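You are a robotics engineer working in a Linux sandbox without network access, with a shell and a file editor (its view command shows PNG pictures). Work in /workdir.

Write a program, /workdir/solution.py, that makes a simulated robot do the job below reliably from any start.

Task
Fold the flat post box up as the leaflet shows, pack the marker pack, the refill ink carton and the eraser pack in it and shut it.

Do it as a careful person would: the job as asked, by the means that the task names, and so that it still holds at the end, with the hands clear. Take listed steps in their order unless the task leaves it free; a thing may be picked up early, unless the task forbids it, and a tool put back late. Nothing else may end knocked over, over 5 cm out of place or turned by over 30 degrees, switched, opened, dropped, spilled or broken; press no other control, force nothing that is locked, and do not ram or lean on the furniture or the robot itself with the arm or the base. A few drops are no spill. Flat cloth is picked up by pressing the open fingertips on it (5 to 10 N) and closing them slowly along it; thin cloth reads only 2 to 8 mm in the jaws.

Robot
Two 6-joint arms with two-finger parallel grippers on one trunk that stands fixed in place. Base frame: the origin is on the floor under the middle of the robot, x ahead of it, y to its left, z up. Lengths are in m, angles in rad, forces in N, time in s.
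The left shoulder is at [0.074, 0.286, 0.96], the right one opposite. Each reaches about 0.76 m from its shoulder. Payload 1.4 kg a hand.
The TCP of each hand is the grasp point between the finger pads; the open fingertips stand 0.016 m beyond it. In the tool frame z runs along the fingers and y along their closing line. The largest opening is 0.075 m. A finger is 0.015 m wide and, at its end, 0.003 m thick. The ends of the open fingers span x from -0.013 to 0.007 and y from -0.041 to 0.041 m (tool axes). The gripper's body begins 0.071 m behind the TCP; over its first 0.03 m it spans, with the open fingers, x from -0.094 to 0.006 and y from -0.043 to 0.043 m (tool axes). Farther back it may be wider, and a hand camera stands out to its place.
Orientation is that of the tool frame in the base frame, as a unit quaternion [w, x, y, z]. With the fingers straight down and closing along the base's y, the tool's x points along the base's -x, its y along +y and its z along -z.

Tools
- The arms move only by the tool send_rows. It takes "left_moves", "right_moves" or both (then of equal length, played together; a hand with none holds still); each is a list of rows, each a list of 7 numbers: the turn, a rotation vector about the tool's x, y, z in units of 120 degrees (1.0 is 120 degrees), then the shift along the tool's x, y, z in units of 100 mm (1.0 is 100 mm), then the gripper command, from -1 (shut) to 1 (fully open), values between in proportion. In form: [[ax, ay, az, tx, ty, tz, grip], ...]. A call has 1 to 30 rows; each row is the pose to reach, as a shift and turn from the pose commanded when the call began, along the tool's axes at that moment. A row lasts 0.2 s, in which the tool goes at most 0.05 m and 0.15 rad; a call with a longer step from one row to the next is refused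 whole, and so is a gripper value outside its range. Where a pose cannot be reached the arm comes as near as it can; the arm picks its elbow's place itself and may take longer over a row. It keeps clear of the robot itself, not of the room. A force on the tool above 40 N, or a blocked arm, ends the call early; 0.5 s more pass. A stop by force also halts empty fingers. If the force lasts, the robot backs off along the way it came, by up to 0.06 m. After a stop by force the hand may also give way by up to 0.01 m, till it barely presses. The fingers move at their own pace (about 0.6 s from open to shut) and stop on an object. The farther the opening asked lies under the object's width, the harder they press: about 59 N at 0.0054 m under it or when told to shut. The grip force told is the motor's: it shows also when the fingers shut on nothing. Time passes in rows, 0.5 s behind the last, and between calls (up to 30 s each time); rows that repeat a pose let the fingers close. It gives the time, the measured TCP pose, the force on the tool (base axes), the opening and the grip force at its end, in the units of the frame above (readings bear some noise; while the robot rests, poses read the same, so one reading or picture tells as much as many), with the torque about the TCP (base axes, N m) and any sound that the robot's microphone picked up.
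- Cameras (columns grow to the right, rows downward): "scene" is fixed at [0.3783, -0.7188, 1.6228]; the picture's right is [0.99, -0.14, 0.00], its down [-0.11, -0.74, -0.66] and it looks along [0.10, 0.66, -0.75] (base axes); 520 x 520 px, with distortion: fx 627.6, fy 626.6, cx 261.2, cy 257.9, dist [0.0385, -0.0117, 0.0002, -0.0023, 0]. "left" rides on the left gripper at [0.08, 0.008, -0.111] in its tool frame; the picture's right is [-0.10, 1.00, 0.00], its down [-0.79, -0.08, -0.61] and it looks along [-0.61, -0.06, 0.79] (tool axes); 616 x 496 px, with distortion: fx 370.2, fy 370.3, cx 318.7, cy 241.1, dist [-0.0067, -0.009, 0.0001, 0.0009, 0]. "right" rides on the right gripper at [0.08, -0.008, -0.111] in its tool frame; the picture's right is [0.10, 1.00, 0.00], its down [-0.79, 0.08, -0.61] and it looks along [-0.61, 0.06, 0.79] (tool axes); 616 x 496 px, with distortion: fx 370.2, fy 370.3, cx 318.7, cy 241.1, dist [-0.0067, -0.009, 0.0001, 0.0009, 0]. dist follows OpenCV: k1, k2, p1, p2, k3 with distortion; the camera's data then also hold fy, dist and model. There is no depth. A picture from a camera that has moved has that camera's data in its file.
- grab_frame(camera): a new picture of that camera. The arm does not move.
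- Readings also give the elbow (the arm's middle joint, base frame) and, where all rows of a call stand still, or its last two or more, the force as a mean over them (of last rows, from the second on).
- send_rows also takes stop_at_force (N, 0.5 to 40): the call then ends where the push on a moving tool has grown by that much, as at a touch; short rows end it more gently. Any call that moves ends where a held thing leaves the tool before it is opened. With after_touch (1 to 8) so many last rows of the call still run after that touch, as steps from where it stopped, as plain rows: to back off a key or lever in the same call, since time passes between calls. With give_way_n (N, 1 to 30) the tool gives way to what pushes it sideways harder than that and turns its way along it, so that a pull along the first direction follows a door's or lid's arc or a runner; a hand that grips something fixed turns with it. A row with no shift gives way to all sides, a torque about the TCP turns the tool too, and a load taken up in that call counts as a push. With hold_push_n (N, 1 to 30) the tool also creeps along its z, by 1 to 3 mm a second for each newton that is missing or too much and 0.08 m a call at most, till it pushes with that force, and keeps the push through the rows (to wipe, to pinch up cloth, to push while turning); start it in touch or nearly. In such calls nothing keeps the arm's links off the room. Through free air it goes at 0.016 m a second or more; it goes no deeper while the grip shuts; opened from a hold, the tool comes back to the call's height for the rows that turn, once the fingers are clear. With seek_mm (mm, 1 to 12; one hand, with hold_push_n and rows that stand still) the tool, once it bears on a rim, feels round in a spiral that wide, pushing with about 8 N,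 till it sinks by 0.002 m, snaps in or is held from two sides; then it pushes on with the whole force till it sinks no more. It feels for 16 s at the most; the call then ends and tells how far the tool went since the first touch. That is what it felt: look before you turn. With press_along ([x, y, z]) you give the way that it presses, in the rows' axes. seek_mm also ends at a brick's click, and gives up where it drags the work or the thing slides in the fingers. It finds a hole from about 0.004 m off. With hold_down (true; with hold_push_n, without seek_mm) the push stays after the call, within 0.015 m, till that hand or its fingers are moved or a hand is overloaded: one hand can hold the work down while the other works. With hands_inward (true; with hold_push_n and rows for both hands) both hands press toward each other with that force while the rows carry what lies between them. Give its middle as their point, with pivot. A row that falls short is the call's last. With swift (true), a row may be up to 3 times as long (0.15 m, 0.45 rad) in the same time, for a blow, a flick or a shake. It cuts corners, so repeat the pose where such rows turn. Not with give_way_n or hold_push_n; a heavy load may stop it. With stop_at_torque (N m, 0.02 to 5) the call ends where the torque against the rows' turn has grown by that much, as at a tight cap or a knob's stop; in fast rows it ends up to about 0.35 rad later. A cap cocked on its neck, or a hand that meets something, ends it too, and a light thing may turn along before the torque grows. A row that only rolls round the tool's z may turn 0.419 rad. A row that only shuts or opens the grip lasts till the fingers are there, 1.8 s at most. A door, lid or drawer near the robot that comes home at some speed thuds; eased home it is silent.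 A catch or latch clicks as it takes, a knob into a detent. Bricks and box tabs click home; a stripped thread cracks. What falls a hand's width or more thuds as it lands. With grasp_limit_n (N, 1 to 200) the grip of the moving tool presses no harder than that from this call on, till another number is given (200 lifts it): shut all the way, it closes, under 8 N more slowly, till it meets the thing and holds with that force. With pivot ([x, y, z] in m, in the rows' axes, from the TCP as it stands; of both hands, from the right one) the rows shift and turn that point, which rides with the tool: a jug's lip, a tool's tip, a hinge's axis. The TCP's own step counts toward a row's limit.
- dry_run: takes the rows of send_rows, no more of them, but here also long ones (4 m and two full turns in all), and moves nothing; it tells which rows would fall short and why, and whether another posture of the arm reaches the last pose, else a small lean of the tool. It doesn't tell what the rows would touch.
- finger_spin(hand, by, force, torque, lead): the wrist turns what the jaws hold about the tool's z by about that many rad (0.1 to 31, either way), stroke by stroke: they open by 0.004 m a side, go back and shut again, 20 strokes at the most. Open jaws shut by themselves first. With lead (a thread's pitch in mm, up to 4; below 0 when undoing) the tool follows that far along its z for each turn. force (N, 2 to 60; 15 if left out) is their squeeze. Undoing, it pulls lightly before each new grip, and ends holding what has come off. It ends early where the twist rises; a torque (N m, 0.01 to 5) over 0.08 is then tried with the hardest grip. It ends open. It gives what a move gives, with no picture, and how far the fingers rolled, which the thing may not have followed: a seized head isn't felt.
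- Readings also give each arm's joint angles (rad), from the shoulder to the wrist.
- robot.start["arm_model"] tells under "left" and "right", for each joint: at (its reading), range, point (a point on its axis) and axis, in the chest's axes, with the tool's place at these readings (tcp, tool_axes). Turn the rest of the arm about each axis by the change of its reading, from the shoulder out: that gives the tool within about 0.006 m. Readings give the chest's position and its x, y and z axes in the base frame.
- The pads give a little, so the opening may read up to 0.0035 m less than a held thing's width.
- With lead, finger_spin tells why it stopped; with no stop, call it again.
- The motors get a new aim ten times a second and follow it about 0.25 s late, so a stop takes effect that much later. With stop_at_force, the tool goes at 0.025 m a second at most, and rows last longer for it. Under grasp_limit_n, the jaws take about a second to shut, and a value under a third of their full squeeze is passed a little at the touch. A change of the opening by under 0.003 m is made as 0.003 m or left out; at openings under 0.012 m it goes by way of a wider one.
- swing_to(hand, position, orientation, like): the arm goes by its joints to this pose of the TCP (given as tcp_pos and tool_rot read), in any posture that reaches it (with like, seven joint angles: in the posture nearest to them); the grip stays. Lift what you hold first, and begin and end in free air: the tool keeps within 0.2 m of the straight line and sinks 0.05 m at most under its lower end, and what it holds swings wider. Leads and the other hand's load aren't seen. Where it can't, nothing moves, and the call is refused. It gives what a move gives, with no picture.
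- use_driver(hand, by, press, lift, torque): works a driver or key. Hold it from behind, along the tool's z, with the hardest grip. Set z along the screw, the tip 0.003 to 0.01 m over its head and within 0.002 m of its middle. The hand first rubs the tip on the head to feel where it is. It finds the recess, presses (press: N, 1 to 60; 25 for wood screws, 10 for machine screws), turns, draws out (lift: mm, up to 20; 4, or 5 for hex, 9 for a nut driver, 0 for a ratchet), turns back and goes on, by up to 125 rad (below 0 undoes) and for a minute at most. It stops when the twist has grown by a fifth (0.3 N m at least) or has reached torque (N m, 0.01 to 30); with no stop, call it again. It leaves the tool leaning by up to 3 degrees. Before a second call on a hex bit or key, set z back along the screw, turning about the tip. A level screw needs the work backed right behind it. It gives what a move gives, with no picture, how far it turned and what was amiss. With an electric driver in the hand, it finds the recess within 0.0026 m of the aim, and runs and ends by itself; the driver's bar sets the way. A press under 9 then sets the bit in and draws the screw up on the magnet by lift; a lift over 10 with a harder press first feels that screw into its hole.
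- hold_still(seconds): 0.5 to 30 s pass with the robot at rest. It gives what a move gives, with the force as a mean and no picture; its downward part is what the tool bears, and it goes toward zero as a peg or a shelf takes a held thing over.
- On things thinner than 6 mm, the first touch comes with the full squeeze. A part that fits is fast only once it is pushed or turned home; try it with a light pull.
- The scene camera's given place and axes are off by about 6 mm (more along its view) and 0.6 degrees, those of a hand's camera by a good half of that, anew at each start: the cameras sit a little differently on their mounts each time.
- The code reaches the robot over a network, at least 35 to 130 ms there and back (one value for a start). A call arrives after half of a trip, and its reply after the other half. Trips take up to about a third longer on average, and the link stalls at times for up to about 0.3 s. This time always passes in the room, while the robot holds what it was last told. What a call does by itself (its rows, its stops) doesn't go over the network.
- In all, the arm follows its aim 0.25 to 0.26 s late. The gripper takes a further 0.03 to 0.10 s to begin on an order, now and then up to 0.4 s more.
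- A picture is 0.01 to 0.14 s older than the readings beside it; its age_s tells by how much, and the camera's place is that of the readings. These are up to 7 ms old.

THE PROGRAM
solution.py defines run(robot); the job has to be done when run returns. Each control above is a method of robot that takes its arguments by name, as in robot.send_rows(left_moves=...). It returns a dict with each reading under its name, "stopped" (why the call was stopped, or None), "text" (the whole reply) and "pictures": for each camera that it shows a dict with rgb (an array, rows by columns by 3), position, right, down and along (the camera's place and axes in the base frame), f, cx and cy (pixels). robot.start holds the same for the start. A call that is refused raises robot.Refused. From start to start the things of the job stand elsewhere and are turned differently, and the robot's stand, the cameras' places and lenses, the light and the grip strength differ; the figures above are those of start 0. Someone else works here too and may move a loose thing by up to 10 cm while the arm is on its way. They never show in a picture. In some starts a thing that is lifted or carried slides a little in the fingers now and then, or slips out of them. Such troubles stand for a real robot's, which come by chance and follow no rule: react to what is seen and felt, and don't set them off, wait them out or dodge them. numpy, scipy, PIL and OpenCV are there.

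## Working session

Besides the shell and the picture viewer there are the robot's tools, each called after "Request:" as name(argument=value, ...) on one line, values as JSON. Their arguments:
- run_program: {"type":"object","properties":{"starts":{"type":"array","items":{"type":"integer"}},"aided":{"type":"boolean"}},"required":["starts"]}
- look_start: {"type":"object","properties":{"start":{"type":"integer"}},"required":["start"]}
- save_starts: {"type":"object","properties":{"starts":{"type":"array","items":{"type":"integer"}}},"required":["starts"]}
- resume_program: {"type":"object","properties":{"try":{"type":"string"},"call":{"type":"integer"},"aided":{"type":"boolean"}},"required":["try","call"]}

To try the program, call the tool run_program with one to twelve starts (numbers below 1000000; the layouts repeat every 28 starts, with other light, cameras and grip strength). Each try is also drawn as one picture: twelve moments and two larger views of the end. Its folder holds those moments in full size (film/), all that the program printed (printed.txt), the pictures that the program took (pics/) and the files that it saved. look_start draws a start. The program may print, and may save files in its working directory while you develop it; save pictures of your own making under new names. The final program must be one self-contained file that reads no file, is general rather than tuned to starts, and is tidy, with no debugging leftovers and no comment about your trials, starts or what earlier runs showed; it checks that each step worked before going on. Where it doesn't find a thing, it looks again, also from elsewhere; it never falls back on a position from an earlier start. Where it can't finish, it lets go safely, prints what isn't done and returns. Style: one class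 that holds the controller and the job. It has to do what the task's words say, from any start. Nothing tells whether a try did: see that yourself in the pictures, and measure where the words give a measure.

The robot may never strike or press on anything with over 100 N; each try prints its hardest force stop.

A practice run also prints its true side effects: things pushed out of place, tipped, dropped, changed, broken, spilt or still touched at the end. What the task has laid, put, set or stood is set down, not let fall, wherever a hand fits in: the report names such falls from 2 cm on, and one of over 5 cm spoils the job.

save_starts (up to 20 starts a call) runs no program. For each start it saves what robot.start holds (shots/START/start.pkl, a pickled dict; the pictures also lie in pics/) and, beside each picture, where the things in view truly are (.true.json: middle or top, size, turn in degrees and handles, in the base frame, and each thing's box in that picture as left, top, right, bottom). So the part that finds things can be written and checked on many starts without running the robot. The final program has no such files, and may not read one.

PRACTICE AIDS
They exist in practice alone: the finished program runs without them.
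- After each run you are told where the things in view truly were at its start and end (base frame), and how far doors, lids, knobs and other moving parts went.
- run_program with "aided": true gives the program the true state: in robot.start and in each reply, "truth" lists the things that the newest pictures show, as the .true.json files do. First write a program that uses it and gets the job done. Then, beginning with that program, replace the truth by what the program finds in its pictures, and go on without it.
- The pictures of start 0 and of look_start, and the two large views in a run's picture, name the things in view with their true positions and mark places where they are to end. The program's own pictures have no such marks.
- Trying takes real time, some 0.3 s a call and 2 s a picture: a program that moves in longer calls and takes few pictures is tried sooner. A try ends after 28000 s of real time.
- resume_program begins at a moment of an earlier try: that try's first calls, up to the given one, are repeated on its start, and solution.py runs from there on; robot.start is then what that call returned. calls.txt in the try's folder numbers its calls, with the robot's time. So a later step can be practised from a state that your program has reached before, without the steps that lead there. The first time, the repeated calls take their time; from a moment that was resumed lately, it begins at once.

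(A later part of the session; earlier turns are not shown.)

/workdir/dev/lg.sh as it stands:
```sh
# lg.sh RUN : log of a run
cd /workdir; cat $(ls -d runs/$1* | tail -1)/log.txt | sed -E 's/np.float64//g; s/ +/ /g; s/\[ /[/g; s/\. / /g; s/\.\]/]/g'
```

```bash
cd /workdir; python3 dev/lg.py '080:*'
```

```text
### 080_start1
left side l[0 -.2 -1] [-20 -33.5] [.6 .4 -.7] @19 |push l [-8 116 5] w45/3N |rock l [-10 113 10] w45/5N ls=6 |prise l [-4 52 87] w44/0N ls=43 |bend l [9 51 17] w35/0N ls=37 |release <43 l 0.82 [-1 5 0] lfe=-15?(0)>
left side l[.1 -.3 -.9] @46 |enter |bend l [9 46 17] w35/4N lfe=-44 ls=151 lbe=-44 |release lfe=-23 ls=86 lbe=-23 <75 l 0.81 [-1 4 0] lfe=-15?(-23)>
carry to [362 171 15] left 16 0
right side r[0 .2 -1] [20 33.5] [-.3 -.4 -.9] @92 |push r [-17 -108 5] w45/5N |rock r [-17 -107 8] w45/4N rs=6 |prise r [-10 -104 30] w45/4N rs=26 |bend r [18 -43 18] w34/0N rs=47 |release <120 r 0.82 [1 3 0] rfe=-15?(0)>
right side r[.6 .2 -.7] @123 |enter |bend r [6 -40 21] w35/5N rfe=-30 rs=148 rbe=-30 |release rfe=-11 rs=84 rbe=-11 <153 r 0.80 [-1 5 -1] rbe=-4(-11)>
right front ear r[-.2 .1 -1] [205 60] [.3 -.4 -.9] @163 |grip w2/54N rfe=25 rs=91 |swing rfe=161 back=1 |release rfe=85 rs=84
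carry to [401 130 94] left 16 0
left back ear l[0 0 -1] [-145 60] [.2 -.4 -.9] @189 |grip l w2/55N ls=90 lbe=26 |swing lbe=161 |release ls=86 lbe=85
right back ear l[0 0 -1] @201 |grip w2/56N rs=89 rbe=25 |swing rbe=154 |release rs=84 rbe=84
carry to [398 128 130] left 16 1
left front ear r[-.2 -.1 -1] [150 -60] [0 0 -1] @227 |grip w2/55N lfe=26 ls=90 |swing lfe=161 back=1 |release lfe=85 ls=86
carry to [404 206 94] left 16 0
front r[.2 0 -1] [15 92] [-.6 0 -.8] @251 |push r [-133 35 4] w45/4N ls=90 |rock r [-132 37 7] w45/6N |prise r [-74 44 86] w44/1N lfe=89 top=6 inner=5 front=60 |release lfe=86 top=1 inner=1 front=26
front r[.5 -.6 -.6] [15 -92] [-.4 0 -.9] <270 r 0.70 [-2 3 -0] rs=83(89)> @271 |grip w2/56N top=15 inner=19 front=19 ls=86 rs=90 rbe=80 |bend r [-53 15 93] w2/55N lfe=91 top=5 inner=-2 front=91 rfe=91 |release lfe=85 inner=4 front=49 rfe=87
carry to [359 163 190] left 16 9
inner l[0 .6 -.8] [8 0] [-.6 -.1 -.8] @307 |roll l [-49 -23 50] w30/0N lfe=108 top=82 inner=22 front=91 ls=92 rfe=107 |squeeze l [-92 -11 39] w0/39N lfe=85 top=70 inner=8 front=44 ls=86 rfe=85 rs=84 322 REFIND <327 s 0.61 [-2 0 0] front=43(52) top=29?(45) inner=40?(4)>
inner l[0 .6 -.8] [8 0] [-.6 -.1 -.8] @338 |roll l [-50 -17 45] w30/1N lfe=90 top=97 inner=26 front=88 ls=90 rfe=90 rs=90 |squeeze l [-51 -17 25] w16/46N top=80 inner=87 front=89 |squeeze l [-54 -19 15] w8/55N top=72 inner=109 |land r [-54 58 56] w6/0N # 366 heard: click, click |seat r [-53 58 53] w5/0N l [-54 -19 16] w13/0N top=84 inner=95
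carry to [483 193 226] left 16 0
back r[-.2 0 -1] [-15 -92] [0 0 -1] @385 |push r w45/4N |rock r w44/3N |prise r w44/0N lid=16 |release r w44/0N
carry to [393 241 276] left 16 1
back r[-.5 .6 -.6] [-15 92] [0 0 -1] @412 |grip r w2/55N flap=29 lid=19 |raise r w2/55N lbe=87 back=43 tilt=2 flap=5 lid=28 |turn r w2/55N lbe=85 back=0 tilt=0 flap=112 lid=-0 |release r w36/0N back=5 flap=57 lid=8
carry to [366 217 371] left 16 1
left wing l[.3 -.7 -.6] [-58 -55] [0 .6 -.8] @441 |grip l w2/52N inner=97 rbe=84 lw=41 |pull l w2/52N lw=112 lid=10 |bend l w73/1N back=0 lw=78 lid=0 |stand l w73/0N |press l w18/1N lw=172 |release l w71/0N lw=96 lid=6
carry to [368 64 526] left 16 4 [518 89 514] <471 l 0.69 [-4 1 -1] lid=6(12)>
carry to [544 74 523] left 16 0
right wing l[-.4 .6 -.7] [20 30] [0 -.5 -.9] @485 |grip l w6/6N top=82 back=7 lid=4 rw=30 |pull l w2/55N back=0 lid=1 rw=112 |bend l w74/1N rw=82 |stand l w73/0N lid=0 rw=84 |press l w18/1N rw=172 |release l w71/0N back=4 lid=6 rw=94 505 spot marker r [0 -3 0]
carry to [393 25 522] left 16 0
marker pack r[0 -.1 -1] @516 518 spot marker r [0 -2 0] 521 reach [-1.3 -0.6 7.8] [406 27 162] |lower r [23 2 10] w41/9N 529 REFIND 533 spot marker l [-1 1 -1] in [22 -1 12] 0 0 536 spot refill r [-2 -2 2]
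refill ink carton r[0 -.4 -.9] @539 541 spot refill r [-1 -1 1] 544 reach [0 -3 6.3] [406 27 162] |lower r [-17 37 7] w25/14N 552 REFIND 556 spot marker l [-2 0 -0] in [25 -2 12] -2 0 556 spot refill l [-1 -2 -1] in [-18 31 14] 0 0 559 spot eraser r [-4 -4 2]
eraser pack r[0 -.4 -.9] @562 564 spot eraser r [-2 -1 0] 567 reach [-1.6 1.2 7.6] [405 27 162] |lower r [-20 -42 11] w33/13N 575 REFIND 579 spot marker l [-1 -1 0] in [29 0 12] -1 0 579 spot eraser l [-32 15 87] in [-19 -49 11] 0 0 579 spot refill l [-2 -2 0] in [-18 32 14] 0 0
carry to [404 26 462] left 16 0
lid l[-.6 0 -.8] [-55.5 0] [.6 0 -.8] @593 |half l [32 2 78] w0/41N r [-52 4 52] w8/0N lbe=90 back=90 rbe=90 lid=52 |free l [13 4 62] w0/41N r [-90 2 105] w8/0N back=86 flap=11 lid=84 |home l [9 6 52] w0/40N back=91 flap=1 lid=88 |end l [12 4 164] w0/41N lbe=88 back=63 flap=13 lid=58 631 REFIND <636 l 0.58 [-3 1 -1] lid=49(56) flap=65?(16)>
lid l[-.6 0 -.8] [-55.5 0] [.6 0 -.8] <643 l 0.41 [-6 7 -0] back=58(52)> @644 |half l [41 5 73] w0/42N r [-53 3 52] w8/0N lbe=89 back=86 flap=16 |free l [21 7 87] w0/42N r [-88 2 108] w8/0N back=84 lid=62 <659 r 0.64 [0 2 -1] rbe=83(89)> |low l [23 9 69] w0/42N r [-96 39 69] w0/38N back=85 lid=75 |tuck l [19 10 65] w0/42N r [-82 36 57] w0/38N lid=80 |in l [16 10 50] w0/43N r [-66 35 61] w0/38N back=88 flap=-66 lid=95 |home l [17 10 50] w0/43N flap=-56 |end l [19 8 163] w0/42N back=64 flap=-10 lid=58 674 REFIND <679 l 0.47 [3 -4 -4] back=80(59) lid=21(62) flap=54(-3)>
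lid l[-.6 0 -.8] [-55.5 -40] [.6 0 -.8] <682 r 0.00 FAILED [2 -4 -5] > 682 REFIND <684 s 0.57 [-8 21 -6] >
lid l[-.6 0 -.8] [-55.5 0] [.6 0 -.8] <689 r 0.00 FAILED [-6 14 -0] > <693 l 0.47 [-7 26 -0] > @694 |half l [66 2 78] w0/42N r [-39 9 42] w7/0N lbe=96 back=61 rbe=96 flap=-3 lid=62 |free l [40 4 86] w0/42N r [-77 3 106] w8/0N lbe=89 back=76 rbe=89 lid=59 <722 r 0.54 [-2 12 3] back=87(81)> |low l [35 5 71] w0/42N r [-80 38 68] w0/42N back=84 lw=90 flap=-14 lid=68 rw=90 |tuck l [30 6 68] w0/42N r [-49 31 66] w0/42N flap=-75 lid=73 |in l [28 6 61] w0/43N r [-56 29 54] w0/42N flap=-82 lid=81 |in l [26 6 49] w0/42N r [-63 23 54] w0/42N flap=-76 lid=97 |home l [26 6 50] w0/42N flap=-71 |end l [29 6 159] w0/43N back=63 flap=-27 lid=58 742 REFIND <745 s 0.80 [1 1 1] flap=60(-27)> <747 l 0.00 FAILED [13 10 -5] lid=94?(64) flap=86(-15)>
The box is folded, packed and shut.

### 080_start4
carry to [415 87 95] left 16 6
left side r[0 -.2 -1] [20 -58.5] [-.6 -.1 -.8] @25 |push r [-22 111 0] w45/5N |rock r [-22 111 3] w44/2N |prise r [-18 44 77] w44/0N |bend r [3 38 18] w35/0N |release
left side r[0 -.2 -1] @55 |push r [-22 113 -0] w45/4N |rock r [-23 112 2] w45/3N |prise r [-24 35 81] w44/0N |bend r [-0 36 20] w35/0N |release
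left side r[0 -.2 -1] @84 |push r [-22 113 0] w45/3N |rock r [-25 112 1] w44/2N |prise r [-29 21 94] w44/0N |bend r [0 41 19] w35/0N |release
carry to [417 161 93] left 16 2
left side l[0 -.2 -1] [-20 -58.5] [.7 0 -.7] @128 |push l [2 113 1] w45/4N |rock l [7 111 3] w45/4N ls=4 |prise l [-11 52 90] w44/0N ls=37 |bend l [-22 56 17] w35/0N ls=34 |release
left side l[-.1 -.3 -.9] @156 |enter |bend l [-14 42 17] w35/3N ls=154 lbe=-54 lfe=-54 |release ls=86 lbe=-31 lfe=-31 <184 l 0.75 [1 -8 -0] lbe=-15?(-31)>
carry to [422 140 162] left 16 0
right side l[0 .2 -1] [20 33.5] [-.3 -.4 -.9] @206 |push l [8 -105 4] w45/6N |rock l [7 -106 6] w45/4N rs=6 |prise l [-0 -69 48] w44/2N rs=87 |bend l [-5 -34 21] w34/1N rfe=-41 rbe=-41 rs=151 |release rfe=-22 rbe=-22 rs=84 <234 l 0.80 [1 -5 -1] rfe=-14(-22) rbe=-15?(-22)>
carry to [431 143 99] left 16 0
left back ear l[0 0 -1] [-145 0] [.4 -.3 -.9] @253 |grip w2/55N ls=90 lbe=26 |swing lbe=162 |release ls=87 lbe=86
right back ear l[-.2 -.1 -1] @265 |grip w2/54N rbe=25 rs=89 |swing front=-3 rbe=162 |release front=0 rbe=86 rs=84
left front ear r[-.2 -.1 -1] [150 -60] [0 0 -1] @284 |grip w2/55N ls=90 lfe=26 |swing lfe=162 |release ls=87 lfe=86
carry to [434 147 218] left 16 1
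right front ear l[0 0 -1] [150 60] [0 0 -1] @310 |grip w2/55N rfe=26 rs=90 |swing back=-2 rfe=163 |release rfe=86 rs=85
carry to [433 146 254] left 16 0
front l[.2 0 -1] [15 -92] [-.6 0 -.8] @336 |push l [-129 -27 5] w45/6N rs=90 |rock l [-130 -26 6] w45/4N |prise l [-87 -15 88] w44/2N inner=10 front=49 top=11 rfe=88 |release inner=0 front=19 top=0 rfe=86 <346 l 0.66 [-3 -4 -0] top=7?(0)>
front l[.5 .4 -.7] @349 |grip w2/55N inner=19 top=14 |bend l [-72 -9 85] w2/55N inner=21 front=55 top=24 rfe=88 |release inner=8 front=28 top=34 rfe=86 <367 l 0.75 [-2 -3 -0] top=27?(34) inner=16?(8)>
front l[.3 .4 -.9] @370 |grip w2/55N |bend l [-54 27 84] w2/55N lfe=89 inner=-1 front=85 top=11 rfe=89 |release lfe=86 inner=5 front=37 top=27 rfe=86
carry to [434 154 358] left 16 10
inner l[0 -.6 -.8] [8 0] [.1 .6 -.8] @405 |roll l [-54 8 37] w31/1N ls=90 lfe=90 inner=39 front=88 top=96 rfe=90 |squeeze l [-54 7 22] w14/42N inner=100 front=90 top=71 |squeeze l [-57 8 13] w8/54N inner=109 |land r [-44 -69 44] w6/0N |seat r [-39 -76 32] w6/0N l [-55 8 14] w12/2N inner=106 |land r [-42 -70 42] w6/0N inner=109 |seat r [-38 -75 33] w6/0N l [-55 9 14] w13/2N inner=105 |land r [-50 -69 55] w6/0N inner=109 # 450 heard: click, click |seat r [-49 -70 52] w5/0N l [-57 8 14] w14/0N inner=97 top=82
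carry to [434 81 440] left 16 0
back l[-.2 0 -1] [15 92] [.3 0 -.9] @470 |push l w45/6N |rock l w45/4N |prise l w44/0N back=20 lid=42 flap=4 |release l w44/0N back=2 lid=12 flap=1
back l[-.6 -.4 -.7] @484 |grip l w2/55N back=0 lid=17 flap=29 |raise l w2/55N lbe=88 back=54 lid=19 flap=2 |turn l w2/55N lbe=86 back=0 lid=0 flap=111 |release l w36/0N back=6 lid=7 flap=56
carry to [558 61 510] left 16 0
right wing l[-.4 .6 -.7] [-58 55] [0 -.6 -.8] @513 |grip l w6/6N inner=100 rw=29 |pull l w2/52N back=1 lid=-2 rw=111 |bend l w73/1N lid=2 rw=84 |stand l w73/0N lid=0 rw=86 |press l w20/1N rw=172 |release l w72/0N back=5 lid=5 rw=95
left wing l[-.4 -.6 -.7] @532 |grip l w6/6N lw=29 |pull l w2/51N lw=112 back=2 lid=-2 |bend l w73/0N lw=78 back=0 lid=2 |stand l w73/0N lid=0 |press l w18/1N lw=172 |release l w72/0N lw=94 back=5 lid=5 552 spot marker r [-2 -16 0]
carry to [415 -13 521] left 16 0
marker pack r[0 -.1 -1] @563 565 spot marker r [0 -12 2] 568 reach [2 -0.3 15.8] [413 -2 161] |lower r [12 6 14] w42/11N 576 REFIND 580 spot marker r [-1 -9 1] in [19 4 12] -2 0 582 spot refill r [-3 -14 0]
refill ink carton r[0 -.1 -1] @585 587 spot refill r [2 -16 0] 590 reach [0.1 1.7 7.3] [413 -2 161] |lower r [-24 44 6] w25/10N 598 REFIND 602 spot marker r [1 -7 -0] in [24 4 12] -3 0 602 spot refill r [0 -9 -0] in [-19 30 14] 0 0 604 spot eraser r [0 -13 -0]
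eraser pack r[0 -.4 -.9] @607 609 spot eraser r [0 -12 -0] 612 reach [0.8 -1.1 8.3] [412 -2 161] |lower r [-26 -32 13] w33/13N 620 REFIND 624 spot marker r [0 -8 0] in [31 5 12] 2 0 624 spot eraser r [-28 -12 -78] in [-17 -38 11] 0 0 624 spot refill r [-1 -9 1] in [-17 31 14] 0 0
carry to [439 -11 473] right 16 0
lid l[-.6 0 -.8] [-55.5 0] [.6 -.3 -.8] @637 |half l [25 3 77] w0/42N r [-64 -1 52] w6/0N lbe=90 back=90 lid=51 rbe=90 |free l [10 7 71] w0/42N r [-99 9 108] w7/0N lid=68 flap=43 <668 r 0.00 FAILED [-1 -8 -1] flap=57?(43)> |low l [9 7 70] w0/42N r [-111 40 70] w0/40N |tuck l [5 7 67] w0/42N r [-68 34 64] w0/40N lid=75 flap=75 |in l [3 7 55] w0/42N r [-53 30 65] w0/40N lid=85 flap=31 |home l [3 8 53] w0/42N lid=87 flap=12 |end l [5 8 164] w0/42N back=59 lid=58 flap=30 684 REFIND <687 s 0.59 [11 -34 -0] > <689 r 0.70 [0 -10 -0] lid=86(52) flap=86(32)>
The box is folded, packed and shut.

### 080_start7 <7 s 0.77 [27 17 -0] > <8 l 0.84 [19 14 -0] > <9 r 0.84 [16 12 -0] >
left side l[0 -.2 -1] [-20 -58.5] [.6 .4 -.7] @19 |push l [-2 118 5] w45/5N |rock l [1 120 9] w44/2N ls=2 |prise l [9 107 48] w44/2N ls=50 |bend l [21 59 21] w33/1N lfe=-7 ls=138 lbe=-7 |release lfe=-1 ls=78 lbe=-1 <48 l 0.79 [7 16 -0] lfe=-15?(-1)>
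carry to [379 266 115] left 16 0
right side l[0 .2 -1] [-20 33.5] [.2 -.4 -.9] @68 |push l [16 -125 -0] w44/3N |rock l [18 -125 1] w44/3N |prise l [-1 -53 41] w44/0N |bend l [-0 -50 17] w35/0N |release
right side l[0 .2 -1] @94 |push l [15 -125 0] w44/4N |rock l [18 -125 0] w44/3N |prise l [-0 -58 40] w44/0N rs=2 |bend l [0 -54 17] w35/0N |release
right side l[0 .2 -1] @122 |push l [15 -128 -0] w44/3N |rock l [18 -126 0] w44/3N |prise l [7 -120 33] w45/4N rs=31 |bend l [2 -57 21] w36/2N rfe=-15 rs=142 rbe=-15 |release rfe=-1 rs=82 rbe=-1
left side r[.6 0 -.8] [-10 -33.5] [-.6 -.1 -.8] <163 r 0.81 [6 15 -0] > @164 |enter |bend r [-14 36 20] w34/5N lfe=-17 ls=142 lbe=-17 |release lfe=-4 ls=82 lbe=-4 <188 r 0.82 [6 15 0] >
right back ear l[0 0 -1] [-85 0] [.2 -.4 -.9] @200 |grip l w2/58N rs=90 rbe=25 |swing rbe=155 |release rs=82 rbe=84
left back ear l[0 0 -1] [-145 0] [.2 -.6 -.8] @218 |grip l w2/58N ls=90 lbe=26 |swing lbe=162 |release ls=83 lbe=86
carry to [408 345 249] left 16 0
left front ear l[0 0 -1] [150 60] [-.5 0 -.9] @247 |grip w2/58N lfe=25 ls=90 |swing lfe=152 ls=88 |release lfe=84 ls=83
right front ear l[0 0 -1] @259 |grip w2/58N rfe=25 rs=90 back=-2 |swing rfe=162 |release rfe=86 rs=82 lid=0 tilt=0
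carry to [377 250 215] left 16 0
front l[.2 0 -1] [15 92] [-.6 0 -.8] <286 l 0.73 [6 10 -0] ls=81(89)> @287 |push l [-147 -32 0] w45/4N ls=89 |rock l [-147 -34 1] w44/3N |prise l [-68 -18 83] w44/0N |release
front l[.2 0 -1] @301 |push l [-150 -33 1] w45/4N |rock l [-148 -36 2] w44/4N |prise l [-66 -21 83] w44/0N |release
front l[.2 0 -1] <314 l 0.67 [5 10 1] top=-6?(0)> @315 |push l [-150 5 1] w45/4N |rock l [-148 2 2] w44/4N |prise l [-71 19 81] w44/0N |release <325 l 0.81 [5 10 1] front=6(0)>
carry to [409 261 48] left 16 1
front r[.2 0 -1] [15 92] [-.4 0 -.9] <342 r 0.61 [9 11 0] lbe=89(80)> @343 |push r [-135 -30 4] w45/3N lbe=80 |rock r [-133 -34 5] w45/4N |prise r [-97 -29 83] w44/2N front=30 top=14 inner=12 lfe=86 |release front=10 top=0 inner=0
carry to [391 290 134] left 3 21 <359 l 0.75 [7 9 -0] lbe=89(79)>
front r[.5 -.6 -.6] [15 -92] [-.6 0 -.8] <371 r 0.62 [7 7 0] rs=81(89)> @372 |grip w2/59N front=15 top=12 inner=18 rs=89 ls=83 |bend r [-55 5 90] w2/58N front=90 top=2 inner=2 rfe=90 lfe=90 |release front=49 inner=7 rfe=87 lfe=84
inner r[0 -.6 -.8] @393 # 405 (right hand): the arm was blocked |roll r [-35 -5 65] w66/0N front=79 top=25 inner=5 rfe=89 lfe=88 407 REFIND <412 s 0.64 [7 8 -0] inner=21?(6)> <414 l 0.71 [7 8 0] top=9?(23)>
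inner r[0 -.6 -.8] [8 0] [-.6 -.1 -.8] @422 |roll r [-51 5 46] w30/0N front=91 top=85 inner=21 rfe=104 lfe=103 rs=92 ls=91 |squeeze r [-56 -4 57] w0/45N front=86 top=75 inner=18 rfe=92 lfe=91 rs=86 ls=86 440 REFIND <445 s 0.59 [6 9 -0] inner=40?(16)> <447 l 0.74 [7 9 -0] top=24?(43)>
inner r[0 -.6 -.8] [8 0] [-.6 -.1 -.8] @455 |roll r [-50 8 21] w28/1N front=89 top=97 inner=52 rfe=90 rs=90 ls=90 |squeeze r [-59 11 9] w8/58N top=71 inner=109 rs=88 ls=88 |land l [-48 -75 53] w6/0N # 477 heard: click, click |seat l [-46 -74 51] w6/0N r [-58 11 10] w13/0N top=81 inner=98
carry to [452 211 98] left 16 0
back l[-.2 0 -1] [15 92] [.6 0 -.8] @499 |push l w45/6N |rock l w45/4N |prise l w44/0N back=11 lid=52 flap=4 |release l w44/0N back=0 lid=17 flap=1
back l[-.6 -.4 -.7] @513 |grip l w2/58N flap=29 |raise l w2/58N back=56 rbe=87 lbe=87 flap=1 |turn l w2/58N back=0 rbe=84 lid=0 flap=113 |release l w36/0N back=6 lid=8 flap=58
carry to [380 245 12] left 16 1
left wing l[.3 -.7 -.6] [-58 0] [0 .6 -.8] @543 |grip l w2/58N inner=100 lw=41 |pull l w2/58N back=0 lid=10 lw=112 |bend l w73/0N lid=2 lw=84 |stand l w72/0N |press l w17/1N lw=172 |release l w71/0N back=5 lid=6 lw=96
carry to [356 343 -1] left 8 2 <565 l 0.77 [9 9 -0] top=85(79)>
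right wing l[.6 .7 -.5] [-58 -55] [0 .6 -.8] @578 # 579 the left upper arm leant on something, up to 7 N # 580 the left upper arm leant on something, up to 9 N |grip l w2/58N rw=41 |pull l w2/58N back=0 lid=3 rw=112 |bend l w73/1N lid=1 rw=78 |stand l w72/0N rw=80 |press l w18/2N rw=172 |release l w71/0N back=5 lid=6 rw=93 599 spot marker r [6 1 -0]
carry to [406 161 120] left 16 0 <608 l 0.71 [4 7 -0] inner=96(102)>
marker pack r[0 -.6 -.8] @612 614 spot marker r [6 3 1] 617 reach [-1.6 1.1 6.4] [403 154 120] top=78 |lower r [25 -10 12] w41/14N 625 REFIND 629 spot marker l [8 4 -1] in [20 -6 12] -2 0 632 spot refill r [4 4 2]
refill ink carton l[0 -.4 -.9] @636 638 spot refill l [6 3 0] 641 reach [2.1 0.1 15] [403 156 120] |lower l [-17 27 17] w26/15N 649 REFIND 653 spot refill l [-18 18 76] in [-20 35 14] 0 0 653 spot marker l [9 5 -1] in [20 -6 12] -2 0 656 spot eraser r [4 2 0]
eraser pack l[0 -.1 -1] @660 662 spot eraser l [5 3 0] 665 reach [1.6 0.7 11.3] [403 156 120] |lower l [-20 -52 10] w34/9N 673 REFIND 677 spot refill l [8 5 -3] in [-18 36 14] 0 0 677 spot eraser l [-10 16 87] in [-19 -42 11] -1 0 677 spot marker l [7 5 -1] in [28 -4 12] 3 0
lid l[-.6 0 -.8] [-55.5 40] [.6 -.3 -.8] @685 |half l [35 -54 79] w0/41N r [-50 29 50] w6/0N back=90 rbe=90 lid=46 |free l [21 -50 75] w0/41N r [-89 42 105] w7/0N lid=60 flap=45 <711 r 0.78 [8 9 -0] flap=54(45) rbe=84(90)> |low l [20 -51 74] w0/40N r [-105 -17 69] w0/41N lbe=90 lid=63 |tuck l [22 -50 75] w0/41N r [-57 -14 55] w0/42N lid=60 flap=87 |in l [23 -49 66] w0/40N r [-53 -19 57] w0/42N lid=70 flap=89 |in l [23 -50 66] w0/40N r [-53 -19 56] w0/42N |in l [23 -49 65] w0/40N r [-54 -19 55] w0/41N |home l [21 -49 50] w0/40N rbe=91 lid=86 flap=20 |end l [28 -47 163] w0/41N back=57 rbe=87 lid=56 flap=34 732 REFIND <735 s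 0.65 [9 6 0] back=90(52) lid=89(52) flap=86(34)>
lid l[-.6 0 -.8] [-55.5 0] [.6 -.3 -.8] @745 |half l [36 -6 74] w0/40N r [-52 -12 49] w8/0N back=85 rbe=89 lid=63 |free l [15 -6 91] w0/39N r [-85 0 107] w8/0N back=82 <761 r 0.00 FAILED [5 8 -1] lid=61?(69)> |low l [19 -4 73] w0/39N r [-98 28 68] w0/40N back=85 lid=72 |tuck l [18 -3 71] w0/39N r [-70 28 56] w0/40N lid=74 flap=50 |in l [10 -3 58] w0/40N r [-85 28 52] w0/40N back=87 lid=88 flap=-7 |home l [12 -2 51] w0/39N lid=91 flap=-11 |end l [14 -4 163] w0/39N back=65 rbe=88 lid=58 flap=2 776 REFIND <779 s 0.71 [7 5 1] flap=66?(2)> <781 l 0.71 [6 6 0] flap=98(5)>
lid l[-.6 0 -.8] [-55.5 40] [.6 0 -.8] <784 r 0.53 [6 7 0] back=52(46)> <788 l 0.00 FAILED [6 7 0] > 788 REFIND
lid l[-.6 0 -.8] [-55.5 40] [.6 0 -.8] <801 l 0.00 FAILED [5 8 0] > @802 |half l [37 -6 75] w0/41N r [-48 36 50] w7/0N back=83 lid=65 |free l [14 -6 91] w0/41N r [-85 35 107] w8/0N lid=63 |low l [14 -4 76] w0/41N r [-99 -51 68] w0/45N back=85 lid=72 |tuck l [-14 -8 74] w0/41N r [-82 -48 67] w0/45N lid=79 flap=-24 |in l [-13 -5 53] w0/41N r [-85 -49 56] w0/44N lid=91 flap=-12 |home l [-13 -7 51] w0/41N flap=-28 |end l [-13 -8 163] w0/41N back=73 lid=58 flap=-2 833 REFIND <836 s 0.60 [7 5 -0] lid=90(56) flap=86(-2)>
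lid l[-.6 0 -.8] [-55.5 0] [.6 -.3 -.8] @847 |half l [35 -41 74] w0/41N r [-50 -13 51] w8/0N back=83 lid=66 flap=-6 |free l [12 -38 86] w0/41N r [-85 -0 108] w9/0N <863 r 0.44 [-1 4 -0] flap=113?(-6)> |low l [13 -36 78] w0/41N r [-98 -2 71] w0/45N lid=70 |tuck l [-9 -31 76] w0/40N r [-78 -9 65] w0/45N lid=77 flap=-21 |in l [-11 -28 52] w0/41N r [-83 -15 56] w0/45N back=87 lid=92 flap=-28 |home l [-10 -29 50] w0/41N |end l [-9 -29 162] w0/41N back=73 lid=58 flap=-2 878 REFIND
back l[.4 -.6 -.7] [-15 92] [.6 0 -.8] @892 |grip w2/58N back=51 rbe=86 lid=53 flap=13 |raise l w2/58N lid=27 flap=-3 |turn l w2/58N back=0 rbe=84 lid=0 flap=112 |release l w36/0N back=6 lid=12 flap=57 <902 l 0.79 [4 15 -1] flap=63(57)>
carry to [413 247 108] left 16 0
lid l[-.6 0 -.8] [-55.5 40] [.6 -.3 -.8] @921 |half l [42 -8 79] w0/45N r [-46 32 51] w8/0N top=82 inner=97 back=80 rbe=87 lbe=89 lid=60 |free l [21 -4 86] w0/44N r [-83 44 108] w8/0N back=82 rbe=89 lid=63 flap=51 <939 r 0.65 [6 7 0] flap=61(51)> |low l [22 -1 72] w0/44N r [-99 22 70] w0/44N back=85 lid=72 |tuck l [22 -1 72] w0/44N r [-57 26 57] w0/43N flap=79 |in l [22 -1 67] w0/44N r [-54 25 58] w0/43N lid=75 flap=82 |in l [23 -0 66] w0/44N r [-54 25 58] w0/42N |in l [23 -0 66] w0/44N r [-54 25 57] w0/44N |home l [21 0 51] w0/44N back=88 lid=89 flap=13 |end l [20 0 163] w0/45N back=58 lid=58 flap=29 959 REFIND <962 s 0.76 [7 8 0] flap=36(29)>
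Stopped: the lid does not stay shut Not done: shutting the box.

### 080_start8
left side l[0 -.2 -1] [-20 -58.5] [.4 .2 -.9] @19 |push l [-8 115 5] w45/6N |rock l [-6 116 7] w45/3N ls=6 |prise l [3 81 47] w44/2N ls=81 |bend l [11 48 21] w35/5N lfe=-21 ls=144 lbe=-21 |release lfe=-6 ls=83 lbe=-6 <49 l 0.84 [3 1 1] lfe=-15?(-6)>
carry to [353 249 51] left 16 1
right side l[0 .2 -1] [-20 33.5] [.6 .1 -.8] @67 |push l [-8 -119 4] w44/3N |rock l [-10 -118 7] w44/2N |prise l [-7 -51 40] w44/0N |bend l [-6 -48 17] w35/0N |release
right side l[0 .2 -1] @98 |push l [-8 -118 5] w44/3N |rock l [-9 -118 7] w44/2N |prise l [-0 -46 45] w44/0N |bend l [-0 -48 15] w35/0N |release
right side l[0 .2 -1] [-30 33.5] [.6 .1 -.8] # 129 ["right arm would meet the robot's body"] @132 # 134 ["right arm would meet the robot's body; "] |push l [-40 -126 8] w44/0N # 136 ["right arm would meet the robot's body; "]
carry to [352 219 102] left 16 1
right side l[0 .2 -1] [-20 33.5] [.2 -.4 -.9] @156 |push l [4 -117 4] w44/3N |rock l [6 -114 5] w44/3N |prise l [-2 -115 31] w44/5N rs=24 |bend l [-11 -42 20] w36/2N rfe=-28 rs=147 rbe=-28 |release rfe=-10 rs=84 rbe=-10
right back ear l[0 0 -1] [-145 0] [.2 -.4 -.9] @195 |grip w2/56N rs=90 rbe=25 |swing front=1 rs=89 rbe=151 |release rs=84 rbe=83
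left back ear l[0 0 -1] @207 |grip w2/56N ls=90 lbe=26 |swing front=-2 lbe=162 |release front=0 ls=84 lbe=86
carry to [353 156 213] left 16 1
left front ear l[0 0 -1] [85 60] [-.4 -.3 -.9] @236 |grip w2/56N lfe=27 ls=90 |swing lfe=151 ls=86 tilt=2 |release lfe=83 ls=84 back=0 tilt=0
right front ear l[0 0 -1] @248 |grip w2/56N rfe=25 rs=90 |swing back=3 rfe=161 tilt=3 |release back=0 rfe=85 rs=83 tilt=0
front l[.2 0 -1] [15 92] [-.6 0 -.8] <265 l 0.74 [0 0 -1] ls=81(90)> @266 |push l [-140 -22 5] w44/4N ls=90 |rock l [-137 -26 5] w44/4N |prise l [-60 -16 82] w44/0N |release <276 l 0.73 [-2 4 0] front=6(-0)>
front l[.2 0 -1] <278 l 0.63 [-2 2 0] top=-6?(0)> @279 |push l [-140 7 5] w44/4N |rock l [-140 5 5] w44/3N |prise l [-64 17 82] w44/0N |release
front l[.2 0 -1] @292 |push l [-140 -26 4] w44/4N |rock l [-139 -28 5] w44/3N |prise l [-63 -17 83] w44/0N |release
carry to [355 195 109] left 16 1
front r[.2 0 -1] [-11.6 0] [-.6 -.1 -.8] @319 |push r [-136 37 4] w45/5N ls=84 |rock r [-138 39 7] w45/5N |prise r [-81 38 81] w44/1N front=58 top=6 inner=5 |release front=25 top=1 inner=1
front r[.5 -.6 -.6] @332 |grip w2/56N front=19 top=15 inner=20 |bend r [-59 13 89] w2/56N front=90 top=2 inner=3 lfe=90 rfe=90 |release front=48 top=3 inner=7 lfe=83 rfe=85
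carry to [351 226 145] left 16 2
inner r[0 -.6 -.8] [8 30] [-.4 .3 -.9] @363 |roll r [-68 4 56] w30/0N front=93 top=29 lfe=107 ls=80 rfe=120 |squeeze r [-66 4 47] w0/43N front=88 top=23 inner=9 lfe=89 rfe=89 384 REFIND <388 s 0.64 [-2 -1 -0] front=47?(53) inner=18?(7)> <390 l 0.73 [-2 -2 -0] top=10?(18)>
inner r[0 -.6 -.8] [8 30] [-.4 .3 -.9] @397 |roll r [-67 3 55] w30/0N front=94 top=29 inner=7 lfe=115 rfe=125 rs=80 |squeeze r [-63 -8 59] w0/43N front=86 top=24 lfe=88 rfe=89 418 REFIND
inner r[0 -.6 -.8] [8 30] [-.4 .3 -.9] @431 |roll r [-64 6 57] w30/0N front=95 top=37 lfe=116 ls=76 rfe=125 |squeeze r [-64 0 58] w0/39N front=85 top=24 lfe=88 rfe=88 452 REFIND
carry to [348 218 181] left 16 0
inner l[0 .6 -.8] [8 -30] [-.2 -.6 -.8] @473 |roll l [-50 -16 34] w30/0N front=88 top=97 inner=38 ls=90 rs=90 |squeeze l [-58 -14 20] w9/55N top=70 inner=109 ls=88 rs=88 |land r [-53 62 57] w6/0N top=72 tilt=2 # 496 heard: click, click |seat r [-50 63 53] w5/0N l [-59 -15 18] w12/0N top=83 inner=96 tilt=0
carry to [480 279 228] left 16 0
back r[-.2 0 -1] [-15 -92] [0 0 -1] @516 |push r w44/3N |rock r w44/3N |prise r w44/0N lid=18 |release r w44/0N
carry to [458 153 99] left 16 2
back l[-.6 -.4 -.7] [-15 92] [.6 0 -.8] @546 |grip l w2/56N lid=20 flap=28 |raise l w2/56N back=52 lbe=87 lid=22 flap=1 |turn l w2/56N back=0 lbe=86 lid=0 flap=112 |release l w36/0N back=6 lid=9 flap=56
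carry to [382 189 50] left 16 0
left wing l[.3 -.7 -.6] [20 -30] [.5 0 -.9] @577 |grip l w4/8N back=9 lw=33 |pull l w2/56N back=0 lid=0 lw=111 |bend l w73/0N lw=79 |stand l w73/0N lw=80 |press l w17/1N lw=172 |release l w72/0N back=5 lid=7 lw=96
carry to [484 162 159] left 16 7 <605 l 0.70 [1 -2 -0] back=0?(6) lid=13?(7)>
right wing l[-.2 .7 -.7] [-58 55] [0 -.6 -.8] @613 |grip l w2/56N inner=98 lid=9 rw=41 |pull l w2/56N lid=11 rw=114 |bend l w74/1N back=0 lid=1 rw=85 |stand l w74/0N rw=87 |press l w19/1N rw=172 |release l w71/0N lid=7 rw=95 632 spot marker r [-1 -6 -0]
carry to [332 65 171] left 16 0 <639 l 0.69 [-2 -6 0] lid=8(14) flap=53(59)>
marker pack r[0 -.4 -.9] @643 645 spot marker r [-1 -5 -1] 648 reach [-0.3 -0.9 6] [387 75 178] back=8 rs=91 lid=14 flap=59 |lower r [28 6 7] w41/14N 656 REFIND 660 spot marker l [0 -4 -2] in [26 3 12] 0 0 663 spot refill r [-2 -6 0]
refill ink carton r[0 -.4 -.9] @666 668 spot refill r [0 -4 -0] 671 reach [-1.4 -1.4 9.4] [387 75 178] flap=56 |lower r [-19 39 6] w25/14N 679 REFIND 683 spot marker l [0 -2 -0] in [27 3 12] 0 0 683 spot refill l [2 -6 -1] in [-20 30 14] 0 0 686 spot eraser r [-4 -7 0]
eraser pack r[0 -.6 -.8] @689 691 spot eraser r [-2 -6 -1] 694 reach [-0.3 -1.1 14.9] [388 75 178] |lower r [-24 -45 20] w34/10N 702 REFIND 707 spot marker l [0 -2 0] in [30 4 12] 1 0 707 spot refill l [-1 -4 1] in [-20 31 14] 0 0 707 spot eraser l [2 -4 -2] in [-19 -52 11] -3 0
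carry to [414 123 104] left 16 0
lid l[-.6 0 -.8] [-55.5 40] [.6 0 -.8] @722 |half l [28 7 77] w0/42N r [-57 42 52] w7/0N back=90 rs=89 lbe=90 rbe=90 lid=52 |free l [6 10 62] w0/43N r [-95 38 107] w8/0N back=87 lid=84 rw=93 flap=-3 |home l [4 10 60] w0/43N back=91 lid=81 |end l [7 10 174] w0/43N back=66 lid=56 flap=0 762 REFIND <765 s 0.68 [-2 2 2] flap=31?(0)>
lid l[-.6 0 -.8] [-55.5 40] [.6 0 -.8] <770 r 0.45 [-1 -2 0] back=52(44) lid=50(41)> @775 |half l [38 3 73] w0/43N r [-57 48 51] w6/0N back=85 lid=59 flap=3 |free l [16 6 90] w0/43N r [-90 41 107] w7/0N <790 r 0.50 [-1 0 -1] back=90(84) lid=61(67) rbe=83(89)> |low l [17 9 73] w0/44N r [-100 36 69] w0/43N lid=72 |tuck l [-6 15 70] w0/43N r [-81 30 67] w0/42N lid=81 flap=-34 |in l [-6 14 62] w0/43N r [-83 28 60] w0/43N lid=86 flap=-39 |in l [-6 15 61] w0/43N r [-83 28 59] w0/42N |home l [-9 15 60] w0/43N back=91 lid=82 flap=-6 |end l [-10 14 171] w0/43N back=70 rbe=88 lid=58 flap=-2 809 REFIND <812 s 0.63 [0 -1 2] flap=59(-1)>
lid l[-.6 0 -.8] [-55.5 40] [.6 0 -.8] <817 r 0.45 [-1 -2 -0] lid=50(44)> @822 |half l [38 1 76] w0/44N r [-57 42 52] w7/0N back=81 lid=61 flap=-0 |free l [15 4 91] w0/43N r [-90 41 107] w8/0N |low l [18 5 75] w0/43N r [-100 38 66] w0/43N back=84 lid=71 |tuck l [-1 11 71] w0/42N r [-81 28 67] w0/44N lid=79 flap=-34 |in l [-3 12 55] w0/43N r [-84 25 54] w0/43N lid=91 flap=-46 |home l [-1 11 51] w0/43N lid=93 flap=-36 |end l [0 10 162] w0/43N back=68 lid=58 flap=-4 856 REFIND <861 l 0.66 [-1 -2 -0] back=62(52) lid=40(57)>
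back l[.4 -.4 -.8] [-3.4 -20] [.4 -.2 -.9] <869 l 0.63 [0 -1 0] top=85(91) inner=95(88) back=62(51)> @870 |grip w2/56N top=92 inner=87 back=48 rbe=86 flap=11 # 874 (right hand): the force on the tool passed its limit at 40 N (the readings are from after the |raise back=28 lbe=83 rbe=83 lid=68 flap=8 # 876 (right hand): the arm was blocked (hand on something outside) <877 l 0.72 [1 0 -0] top=85(92) inner=95(87)>
back l[.2 -.4 -.9] [-15 92] [.6 0 -.8] <885 l 0.69 [0 -2 -0] flap=12(6)> @886 |grip w2/56N back=39 lbe=86 rbe=85 lid=57 |raise l w2/56N back=55 lbe=87 lid=25 flap=-6 |turn l w2/56N back=0 lbe=86 lid=0 flap=114 |release l w36/0N back=8 lid=13 flap=58
carry to [420 189 104] left 16 0
lid l[-.6 0 -.8] [-55.5 40] [.6 -.3 -.8] <914 l 0.62 [-5 -4 -1] rfe=85(91)> @915 |half l [33 4 80] w0/43N r [-58 39 52] w8/0N back=81 lbe=89 rbe=89 lid=61 |free l [11 7 86] w0/44N r [-92 50 109] w8/0N back=83 lid=66 flap=46 <937 r 0.56 [-1 -3 -1] lid=66(72) flap=56(46)> |low l [12 9 76] w0/43N r [-108 41 71] w0/38N lid=72 |tuck l [9 9 76] w0/43N r [-64 35 56] w0/38N flap=79 |in l [9 9 71] w0/43N r [-64 33 56] w0/38N lid=76 |in l [10 9 70] w0/43N r [-64 33 56] w0/39N |in l [10 10 69] w0/43N r [-64 33 56] w0/38N |home l [5 10 53] w0/43N back=90 lid=88 flap=-0 |end l [9 9 165] w0/43N back=62 lid=58 flap=19 957 REFIND <960 s 0.71 [-2 0 1] flap=31?(19)> <962 l 0.63 [-2 -1 0] lid=67(50)>
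lid l[-.5 0 -.8] [-55.5 0] [.6 -.3 -.8] <965 r 0.00 FAILED [-2 -1 0] > 965 REFIND <969 l 0.55 [2 -4 -1] lid=67(52) flap=54(21)>
lid l[-.5 0 -.8] [-55.5 0] [.6 -.3 -.8] <972 r 0.00 FAILED [2 -4 -1] > <976 l 0.00 FAILED [2 -4 -1] > @977 |half l [44 -2 62] w0/40N r [-59 -3 52] w7/0N back=91 lid=55 flap=23 |free l [32 -1 55] w0/40N r [-94 9 108] w8/0N back=87 lid=88 flap=15 |home l [31 -0 52] w0/40N lid=91 flap=0 |end l [36 -1 163] w0/39N back=56 lbe=87 rbe=87 lid=56 flap=16 1009 REFIND
Stopped: the lid does not stay shut Not done: shutting the box.
```

```bash
cd /workdir && for d in runs/*; do m=$(grep -v " look " $d/log.txt 2>/dev/null | grep -oE "flap=[0-9]+" | cut -d= -f2 | sort -n | tail -1); [ -n "$m" ] && [ $m -gt 90 ] && echo -n "${d#runs/}:$m "; done; echo; grep -hE "flap=1[1-9][0-9]" -A2 runs/0[0-5]*/log.txt | sed 's/  */ /g' | grep -v look | cut -c1-150 | head -50; ls runs/080_start1; ls v bak
```

```text
048_start0:147 049_start0:172 051_start0:111 053_start0:122 054_start0:138 055_start0:172 057_start0:172 061_start0:114 063_start0:99 070_start0:112 071_start5:112 075_start5:92 077_start2:112 080_start1:112 080_start4:111 080_start7:113 080_start8:114 
402 [-11. -14. 7.] r [192.9 29.6 37.4] F [4 3 0] w34/1N [ 572. 141. -162.] tilt=0 rw=89 flap=119
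406 [ 17. -12. -2.] r [209.3 28.2 31.4] F [0 1 2] w34/0N [ 572. 140. -163.] flap=93
410 [ -1. -14. 15.] r [210. 30.9 18.9] F [ 8 3 -1] w34/1N [ 571. 139. -163.] flap=91
--
447 [-27. -18. 19.] r [178.7 41.5 25. ] F [-1 -1 0] w34/2N [ 569. 129. -168.] flap=147
451 [ 1. -10. 17.] r [179.3 46.7 16.9] F [-6 -1 -1] w34/0N [ 569. 129. -168.] flap=76
457 [-12. -7. 35.] r [173.8 44.4 6. ] F [-1 0 -3] w34/0N [ 569. 129. -168.] 
--
409 pull l [213.9 -6.1 27.4] F [4 4 5] w2/59N [472. 141. 126.] back=-0 lid=-0 flap=110
413 [-13. -5. 4.] l [198.9 -3.3 24.6] F [9 2 2] w35/4N [472. 141. 126.] lid=4 flap=106
417 [-29. -10. 12.] l [191.7 -2.8 16.6] F [ 6 -2 -3] w35/3N [473. 140. 126.] lid=0 flap=133
421 [-24. -15. 10.] l [180.6 -3. 11.3] F [2 0 3] w34/1N [474. 140. 126.] flap=163
427 [ -9. -16. -6.] l [181.9 -5.4 6.8] F [ 2 5 22] w34/0N [474. 140. 126.] flap=172
429 release l [207.1 -4.7 82.6] F [-1 0 -5] w34/0N [474. 140. 126.] back=5 lid=7 flap=100
--
445 pull l [212.9 -3.6 27.6] F [5 6 7] w2/59N [471. 139. 124.] lid=0 flap=111
 ## 446 ['stops so far: 2']
 ## 447 ['stops so far: 2']
--
325 pull l [211.1 -1.6 20.8] F [5 3 5] w2/59N [464. 65. 116.] back=-0 lid=-0 flap=122
327 press l [211.5 3.9 4.6] F [-1 -3 17] w20/6N [464. 65. 116.] flap=101
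329 release l [204.5 -0.3 72.8] F [ 0 1 -3] w56/0N [464. 65. 116.] back=6 lid=8 flap=61
--
338 pull l [211.7 -3.4 22.3] F [4 3 6] w2/59N [464. 65. 116.] back=-0 lid=-0 flap=122
340 press l [212.9 2.2 4.6] F [ 0 -3 17] w21/0N [464. 65. 116.] flap=96
342 release l [206.8 -2.6 72. ] F [ 0 1 -3] w56/0N [464. 65. 116.] back=5 lid=7 flap=64
--
351 pull l [211.1 -2.1 22.2] F [4 4 6] w2/59N [465. 65. 117.] back=-0 lid=0 flap=121
353 press l [213.3 4.1 4.3] F [ 0 -3 17] w22/0N [465. 65. 117.] flap=95
355 release l [207.6 0.6 70.2] F [-2 -1 -4] w56/0N [465. 65. 116.] back=5 lid=7 flap=66
--
364 pull l [211. -4.1 20.6] F [4 3 6] w2/59N [465. 65. 116.] back=-0 lid=-0 flap=122
366 press l [211.1 1.1 4.5] F [ 0 -4 18] w21/2N [465. 65. 116.] flap=99
368 release l [206. -2.1 70.9] F [ 1 2 -2] w56/0N [465. 65. 116.] back=5 lid=7 flap=67
--
377 pull l [210.9 -2.2 21.8] F [5 5 6] w2/59N [465. 65. 116.] back=-0 lid=-0 flap=122
379 press l [211.8 3.2 4.1] F [-1 -4 17] w21/0N [465. 65. 116.] flap=96
381 release l [206.6 -0.4 71. ] F [-4 -4 -3] w56/0N [465. 65. 117.] back=5 lid=7 flap=68
--
329 pull l [215.2 -1.3 21.2] F [5 4 3] w2/59N [465. 66. 117.] back=-0 lid=0 flap=112
331 stand l [212.8 0.2 15.8] F [ 3 0 21] w66/0N [465. 66. 117.] flap=65
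333 press l [204.8 0.9 7. ] F [-2 -2 21] w20/8N [465. 66. 117.] flap=138
335 release l [202.1 -3.4 79.5] F [-3 -2 -3] w58/0N [465. 66. 117.] back=5 lid=7 flap=75
--
336 pull l [216.3 -5.8 22. ] F [7 5 4] w2/59N [510. 137. 129.] back=-0 lid=0 flap=112
341 stand l [197.9 -6.3 16.4] F [-3 -2 22] w73/0N [510. 137. 129.] flap=88
343 press l [184.9 -5.3 5.2] F [-2 -2 22] w25/0N [510. 137. 129.] flap=172
345 release l [196.6 -5.4 82.4] F [ 4 3 -3] w71/0N [511. 138. 129.] back=5 lid=7 flap=94
--
375 raise l [37.7 6.7 79.9] F [12 3 4] w0/42N [539. 112. 123.] flap=111
calls.txt
film
film.png
log.txt
pics
printed.txt
rec.pkl
solution.py
state.pkl
bak:
src1
src2
src3
src4
src5
src6
src7
src8

v:
all0.png
all12.png
all24.png
leaf.png
```

```bash
cd /workdir && for r in 051 058 059 060 061 062 063 064; do echo "== $r"; sh dev/lg.sh $r | grep -v " look " | grep -E "lid=|flap=" | sed -E 's/ \[[0-9]{3} [^]]*\]//; s/\.[0-9]//g; s/ w0\/[0-9]+N//g' | tail -9 | cut -c1-130 | tr '\n' '|'; echo; done
```

```text
== 051
461 release l [208 -5 83] F [1 0 -3] w34/0N lid=7 flap=100|473 raise l [193 3 75 ] F [2 0 -3] lid=31|477 raise l [86 3 92 ] F [7 0 6] back=16 lbe=94 lid=91|481 raise l [35 30 86] F [4 2 3] back=23 lbe=153 lid=116 lw=115 rw=110|489 lower l [118 13 65] F [4 2 0] back=9 lbe=91 rbe=92 lid=82 lw=97 rw=89|499 press l [147 38 55] F [9 5 0] back=7 lid=70|501 press l [148 41 33] F [4 -1 8] back=4 lid=77 tilt=4 flap=90|503 release l [148 42 46] F [3 0 -2] back=6 lid=73 tilt=2 flap=95|505 release l [144 42 107] F [0 -1 -2] lid=71|
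== 058
376 raise l [40 2 76 ] F [4 3 4] inner=89 top=90 back=90 lbe=90 rbe=90 lid=42|380 raise l [31 2 68] F [6 1 4] lid=62|384 raise l [31 2 66] F [0 -2 5] lid=64|388 raise l [21 3 57] F [-3 -3 1] r [-63 34 50] F [0 -1 1] w9/0N lid=86|391 lower l [21 3 51] F [11 6 4] lid=93|398 release l [37 0 80] F [-9 -5 -2] back=81 lbe=89 lid=61|400 release l [59 -0 131] F [4 4 -3] back=54 lbe=87 rbe=87 lid=57|
== 059
366 half l [38 2 68] F [7 2 5] r [-61 38 44] F [-1 5 21] w9/6N back=90 lbe=90 rbe=90 lid=55 flap=57|368 keep l [39 1 65] F [0 -1 8] r [-61 38 44] F [-3 1 20] w9/6N lid=57|370 free l [39 2 65] F [0 -1 7] r [-91 65 102] F [-6 -14 -2] w8/0N flap=46|377 bend l [50 1 62 ] F [3 1 2] r [-3 41 81 ] F [0 -5 1] lid=65|381 lower l [50 1 53] F [6 1 8] r [-12 36 60] F [0 2 4] lid=84 flap=44|389 end l [59 3 165] F [0 -1 -1] back=82 lid=63 flap=50|
== 060
364 half l [37 1 74] F [3 1 3] r [-54 37 52] F [-4 0 17] w8/0N back=90 lbe=90 rbe=90 lid=47 flap=57|366 keep l [37 0 73] F [2 1 5] r [-54 37 52] F [0 4 16] w8/0N lid=50|368 free l [37 0 73] F [3 0 5] r [-87 66 103] F [-3 -7 -1] w8/0N flap=55|373 enter l [32 0 60] F [1 -2 2] r [-98 36 66 ] F [-1 0 2] lid=75|379 push l [17 2 60] F [2 1 0] r [-53 26 68] F [1 4 0] back=87 lid=85 flap=49|381 lower l [13 2 57] F [8 3 9] r [-53 26 68] F [0 -2 0] back=90 flap=41|383 off l [15 1 56] F [1 1 9] r [-118 25 110] F [3 10 -4] flap=39|386 press l [15 2 53] F [2 0 19] lid=87 flap=11|389 end l [51 0 165] F [0 -1 -2] back=52 lid=52 flap=31|
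== 061
374 by 2 l [35 1 68] F [3 1 4] lid=58|376 by 4 l [35 1 67] F [5 4 6] lid=60|378 push l [35 1 67] F [4 1 5] r [-77 25 62] F [-4 -10 -1] flap=57|380 push l [36 1 69] F [5 1 7] r [-45 25 56] F [-7 -8 -2] lid=55 flap=107|384 push l [38 0 71] F [5 0 7] r [-43 25 65] F [-4 -10 -4] lid=50|389 lower l [37 1 68] F [14 4 18] r [-40 26 65] F [-4 -7 -4] lid=53 flap=114|391 off l [34 0 62] F [5 1 15] r [-93 21 116] F [0 0 0] lid=68 flap=94|394 press l [35 1 60] F [8 1 25] flap=92|396 up l [89 -0 172] F [1 -1 -4] back=51 lbe=87 lid=39 flap=63|
== 062
392 push l [21 3 76 ] F [9 1 10] r [-90 36 65] F [-12 -5 2] back=88 lid=62 flap=20|394 push -58 l [13 4 63] F [4 0 6] r [-65 34 64] F [-5 -12 -1] lid=83 flap=-75|396 push -45 l [11 3 64 ] F [5 0 7] r [-52 33 65 ] F [-5 -3 0] flap=-84|398 lower l [10 4 62 ] F [-1 -5 5] r [-50 33 61] F [-2 9 1] flap=-90|400 lower l [8 4 48] F [5 -1 12] r [-51 35 61] F [-3 2 1] back=90 rbe=91 lid=94 flap=-100|403 lower l [-4 10 49] F [7 2 8] r [-53 35 60] F [-3 2 0] flap=-97|405 off l [-5 10 51] F [4 2 4] r [-107 17 109] F [1 2 -3] flap=-61|408 press l [-3 9 47] F [5 0 14] lid=97 flap=-72|410 up l [43 3 158] F [4 2 -2] back=59 lbe=88 lid=58 flap=-45|
== 063
372 z 80 l [23 4 77] F [5 3 4] lid=57|374 z 77 l [22 3 75] F [-1 -1 5] lid=60|376 z 74 l [22 3 74] F [-3 -2 5] lid=62|378 z 71 l [21 4 71] F [0 -1 3] lid=65|382 push l [21 3 71] F [2 0 8] r [-71 38 60] F [-5 -7 -2] flap=69|384 push -54 l [22 4 71] F [3 0 7] r [-53 37 59] F [-5 -10 -3] flap=99|388 lower l [22 4 58] F [2 0 12] r [-49 37 54] F [-4 -1 -2] back=87 lid=85 flap=92|390 lower l [18 3 49 ] F [5 1 19] r [-32 37 55] F [0 1 -1] back=91 lid=93 flap=87|400 up l [19 2 159] F [1 0 -4] back=88 lid=96 flap=84|
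== 064
124 swing r [-8 -77 33 ] F [6 7 -2] w2/58N rfe=163 back=-3 lid=2|126 release r [-62 -38 76] F [1 1 -3] w24/0N rfe=86 rs=85 back=-1 lid=0|186 swing r [-7 80 33] F [3 -3 0] w2/59N lfe=163 back=-2 lid=2|
```

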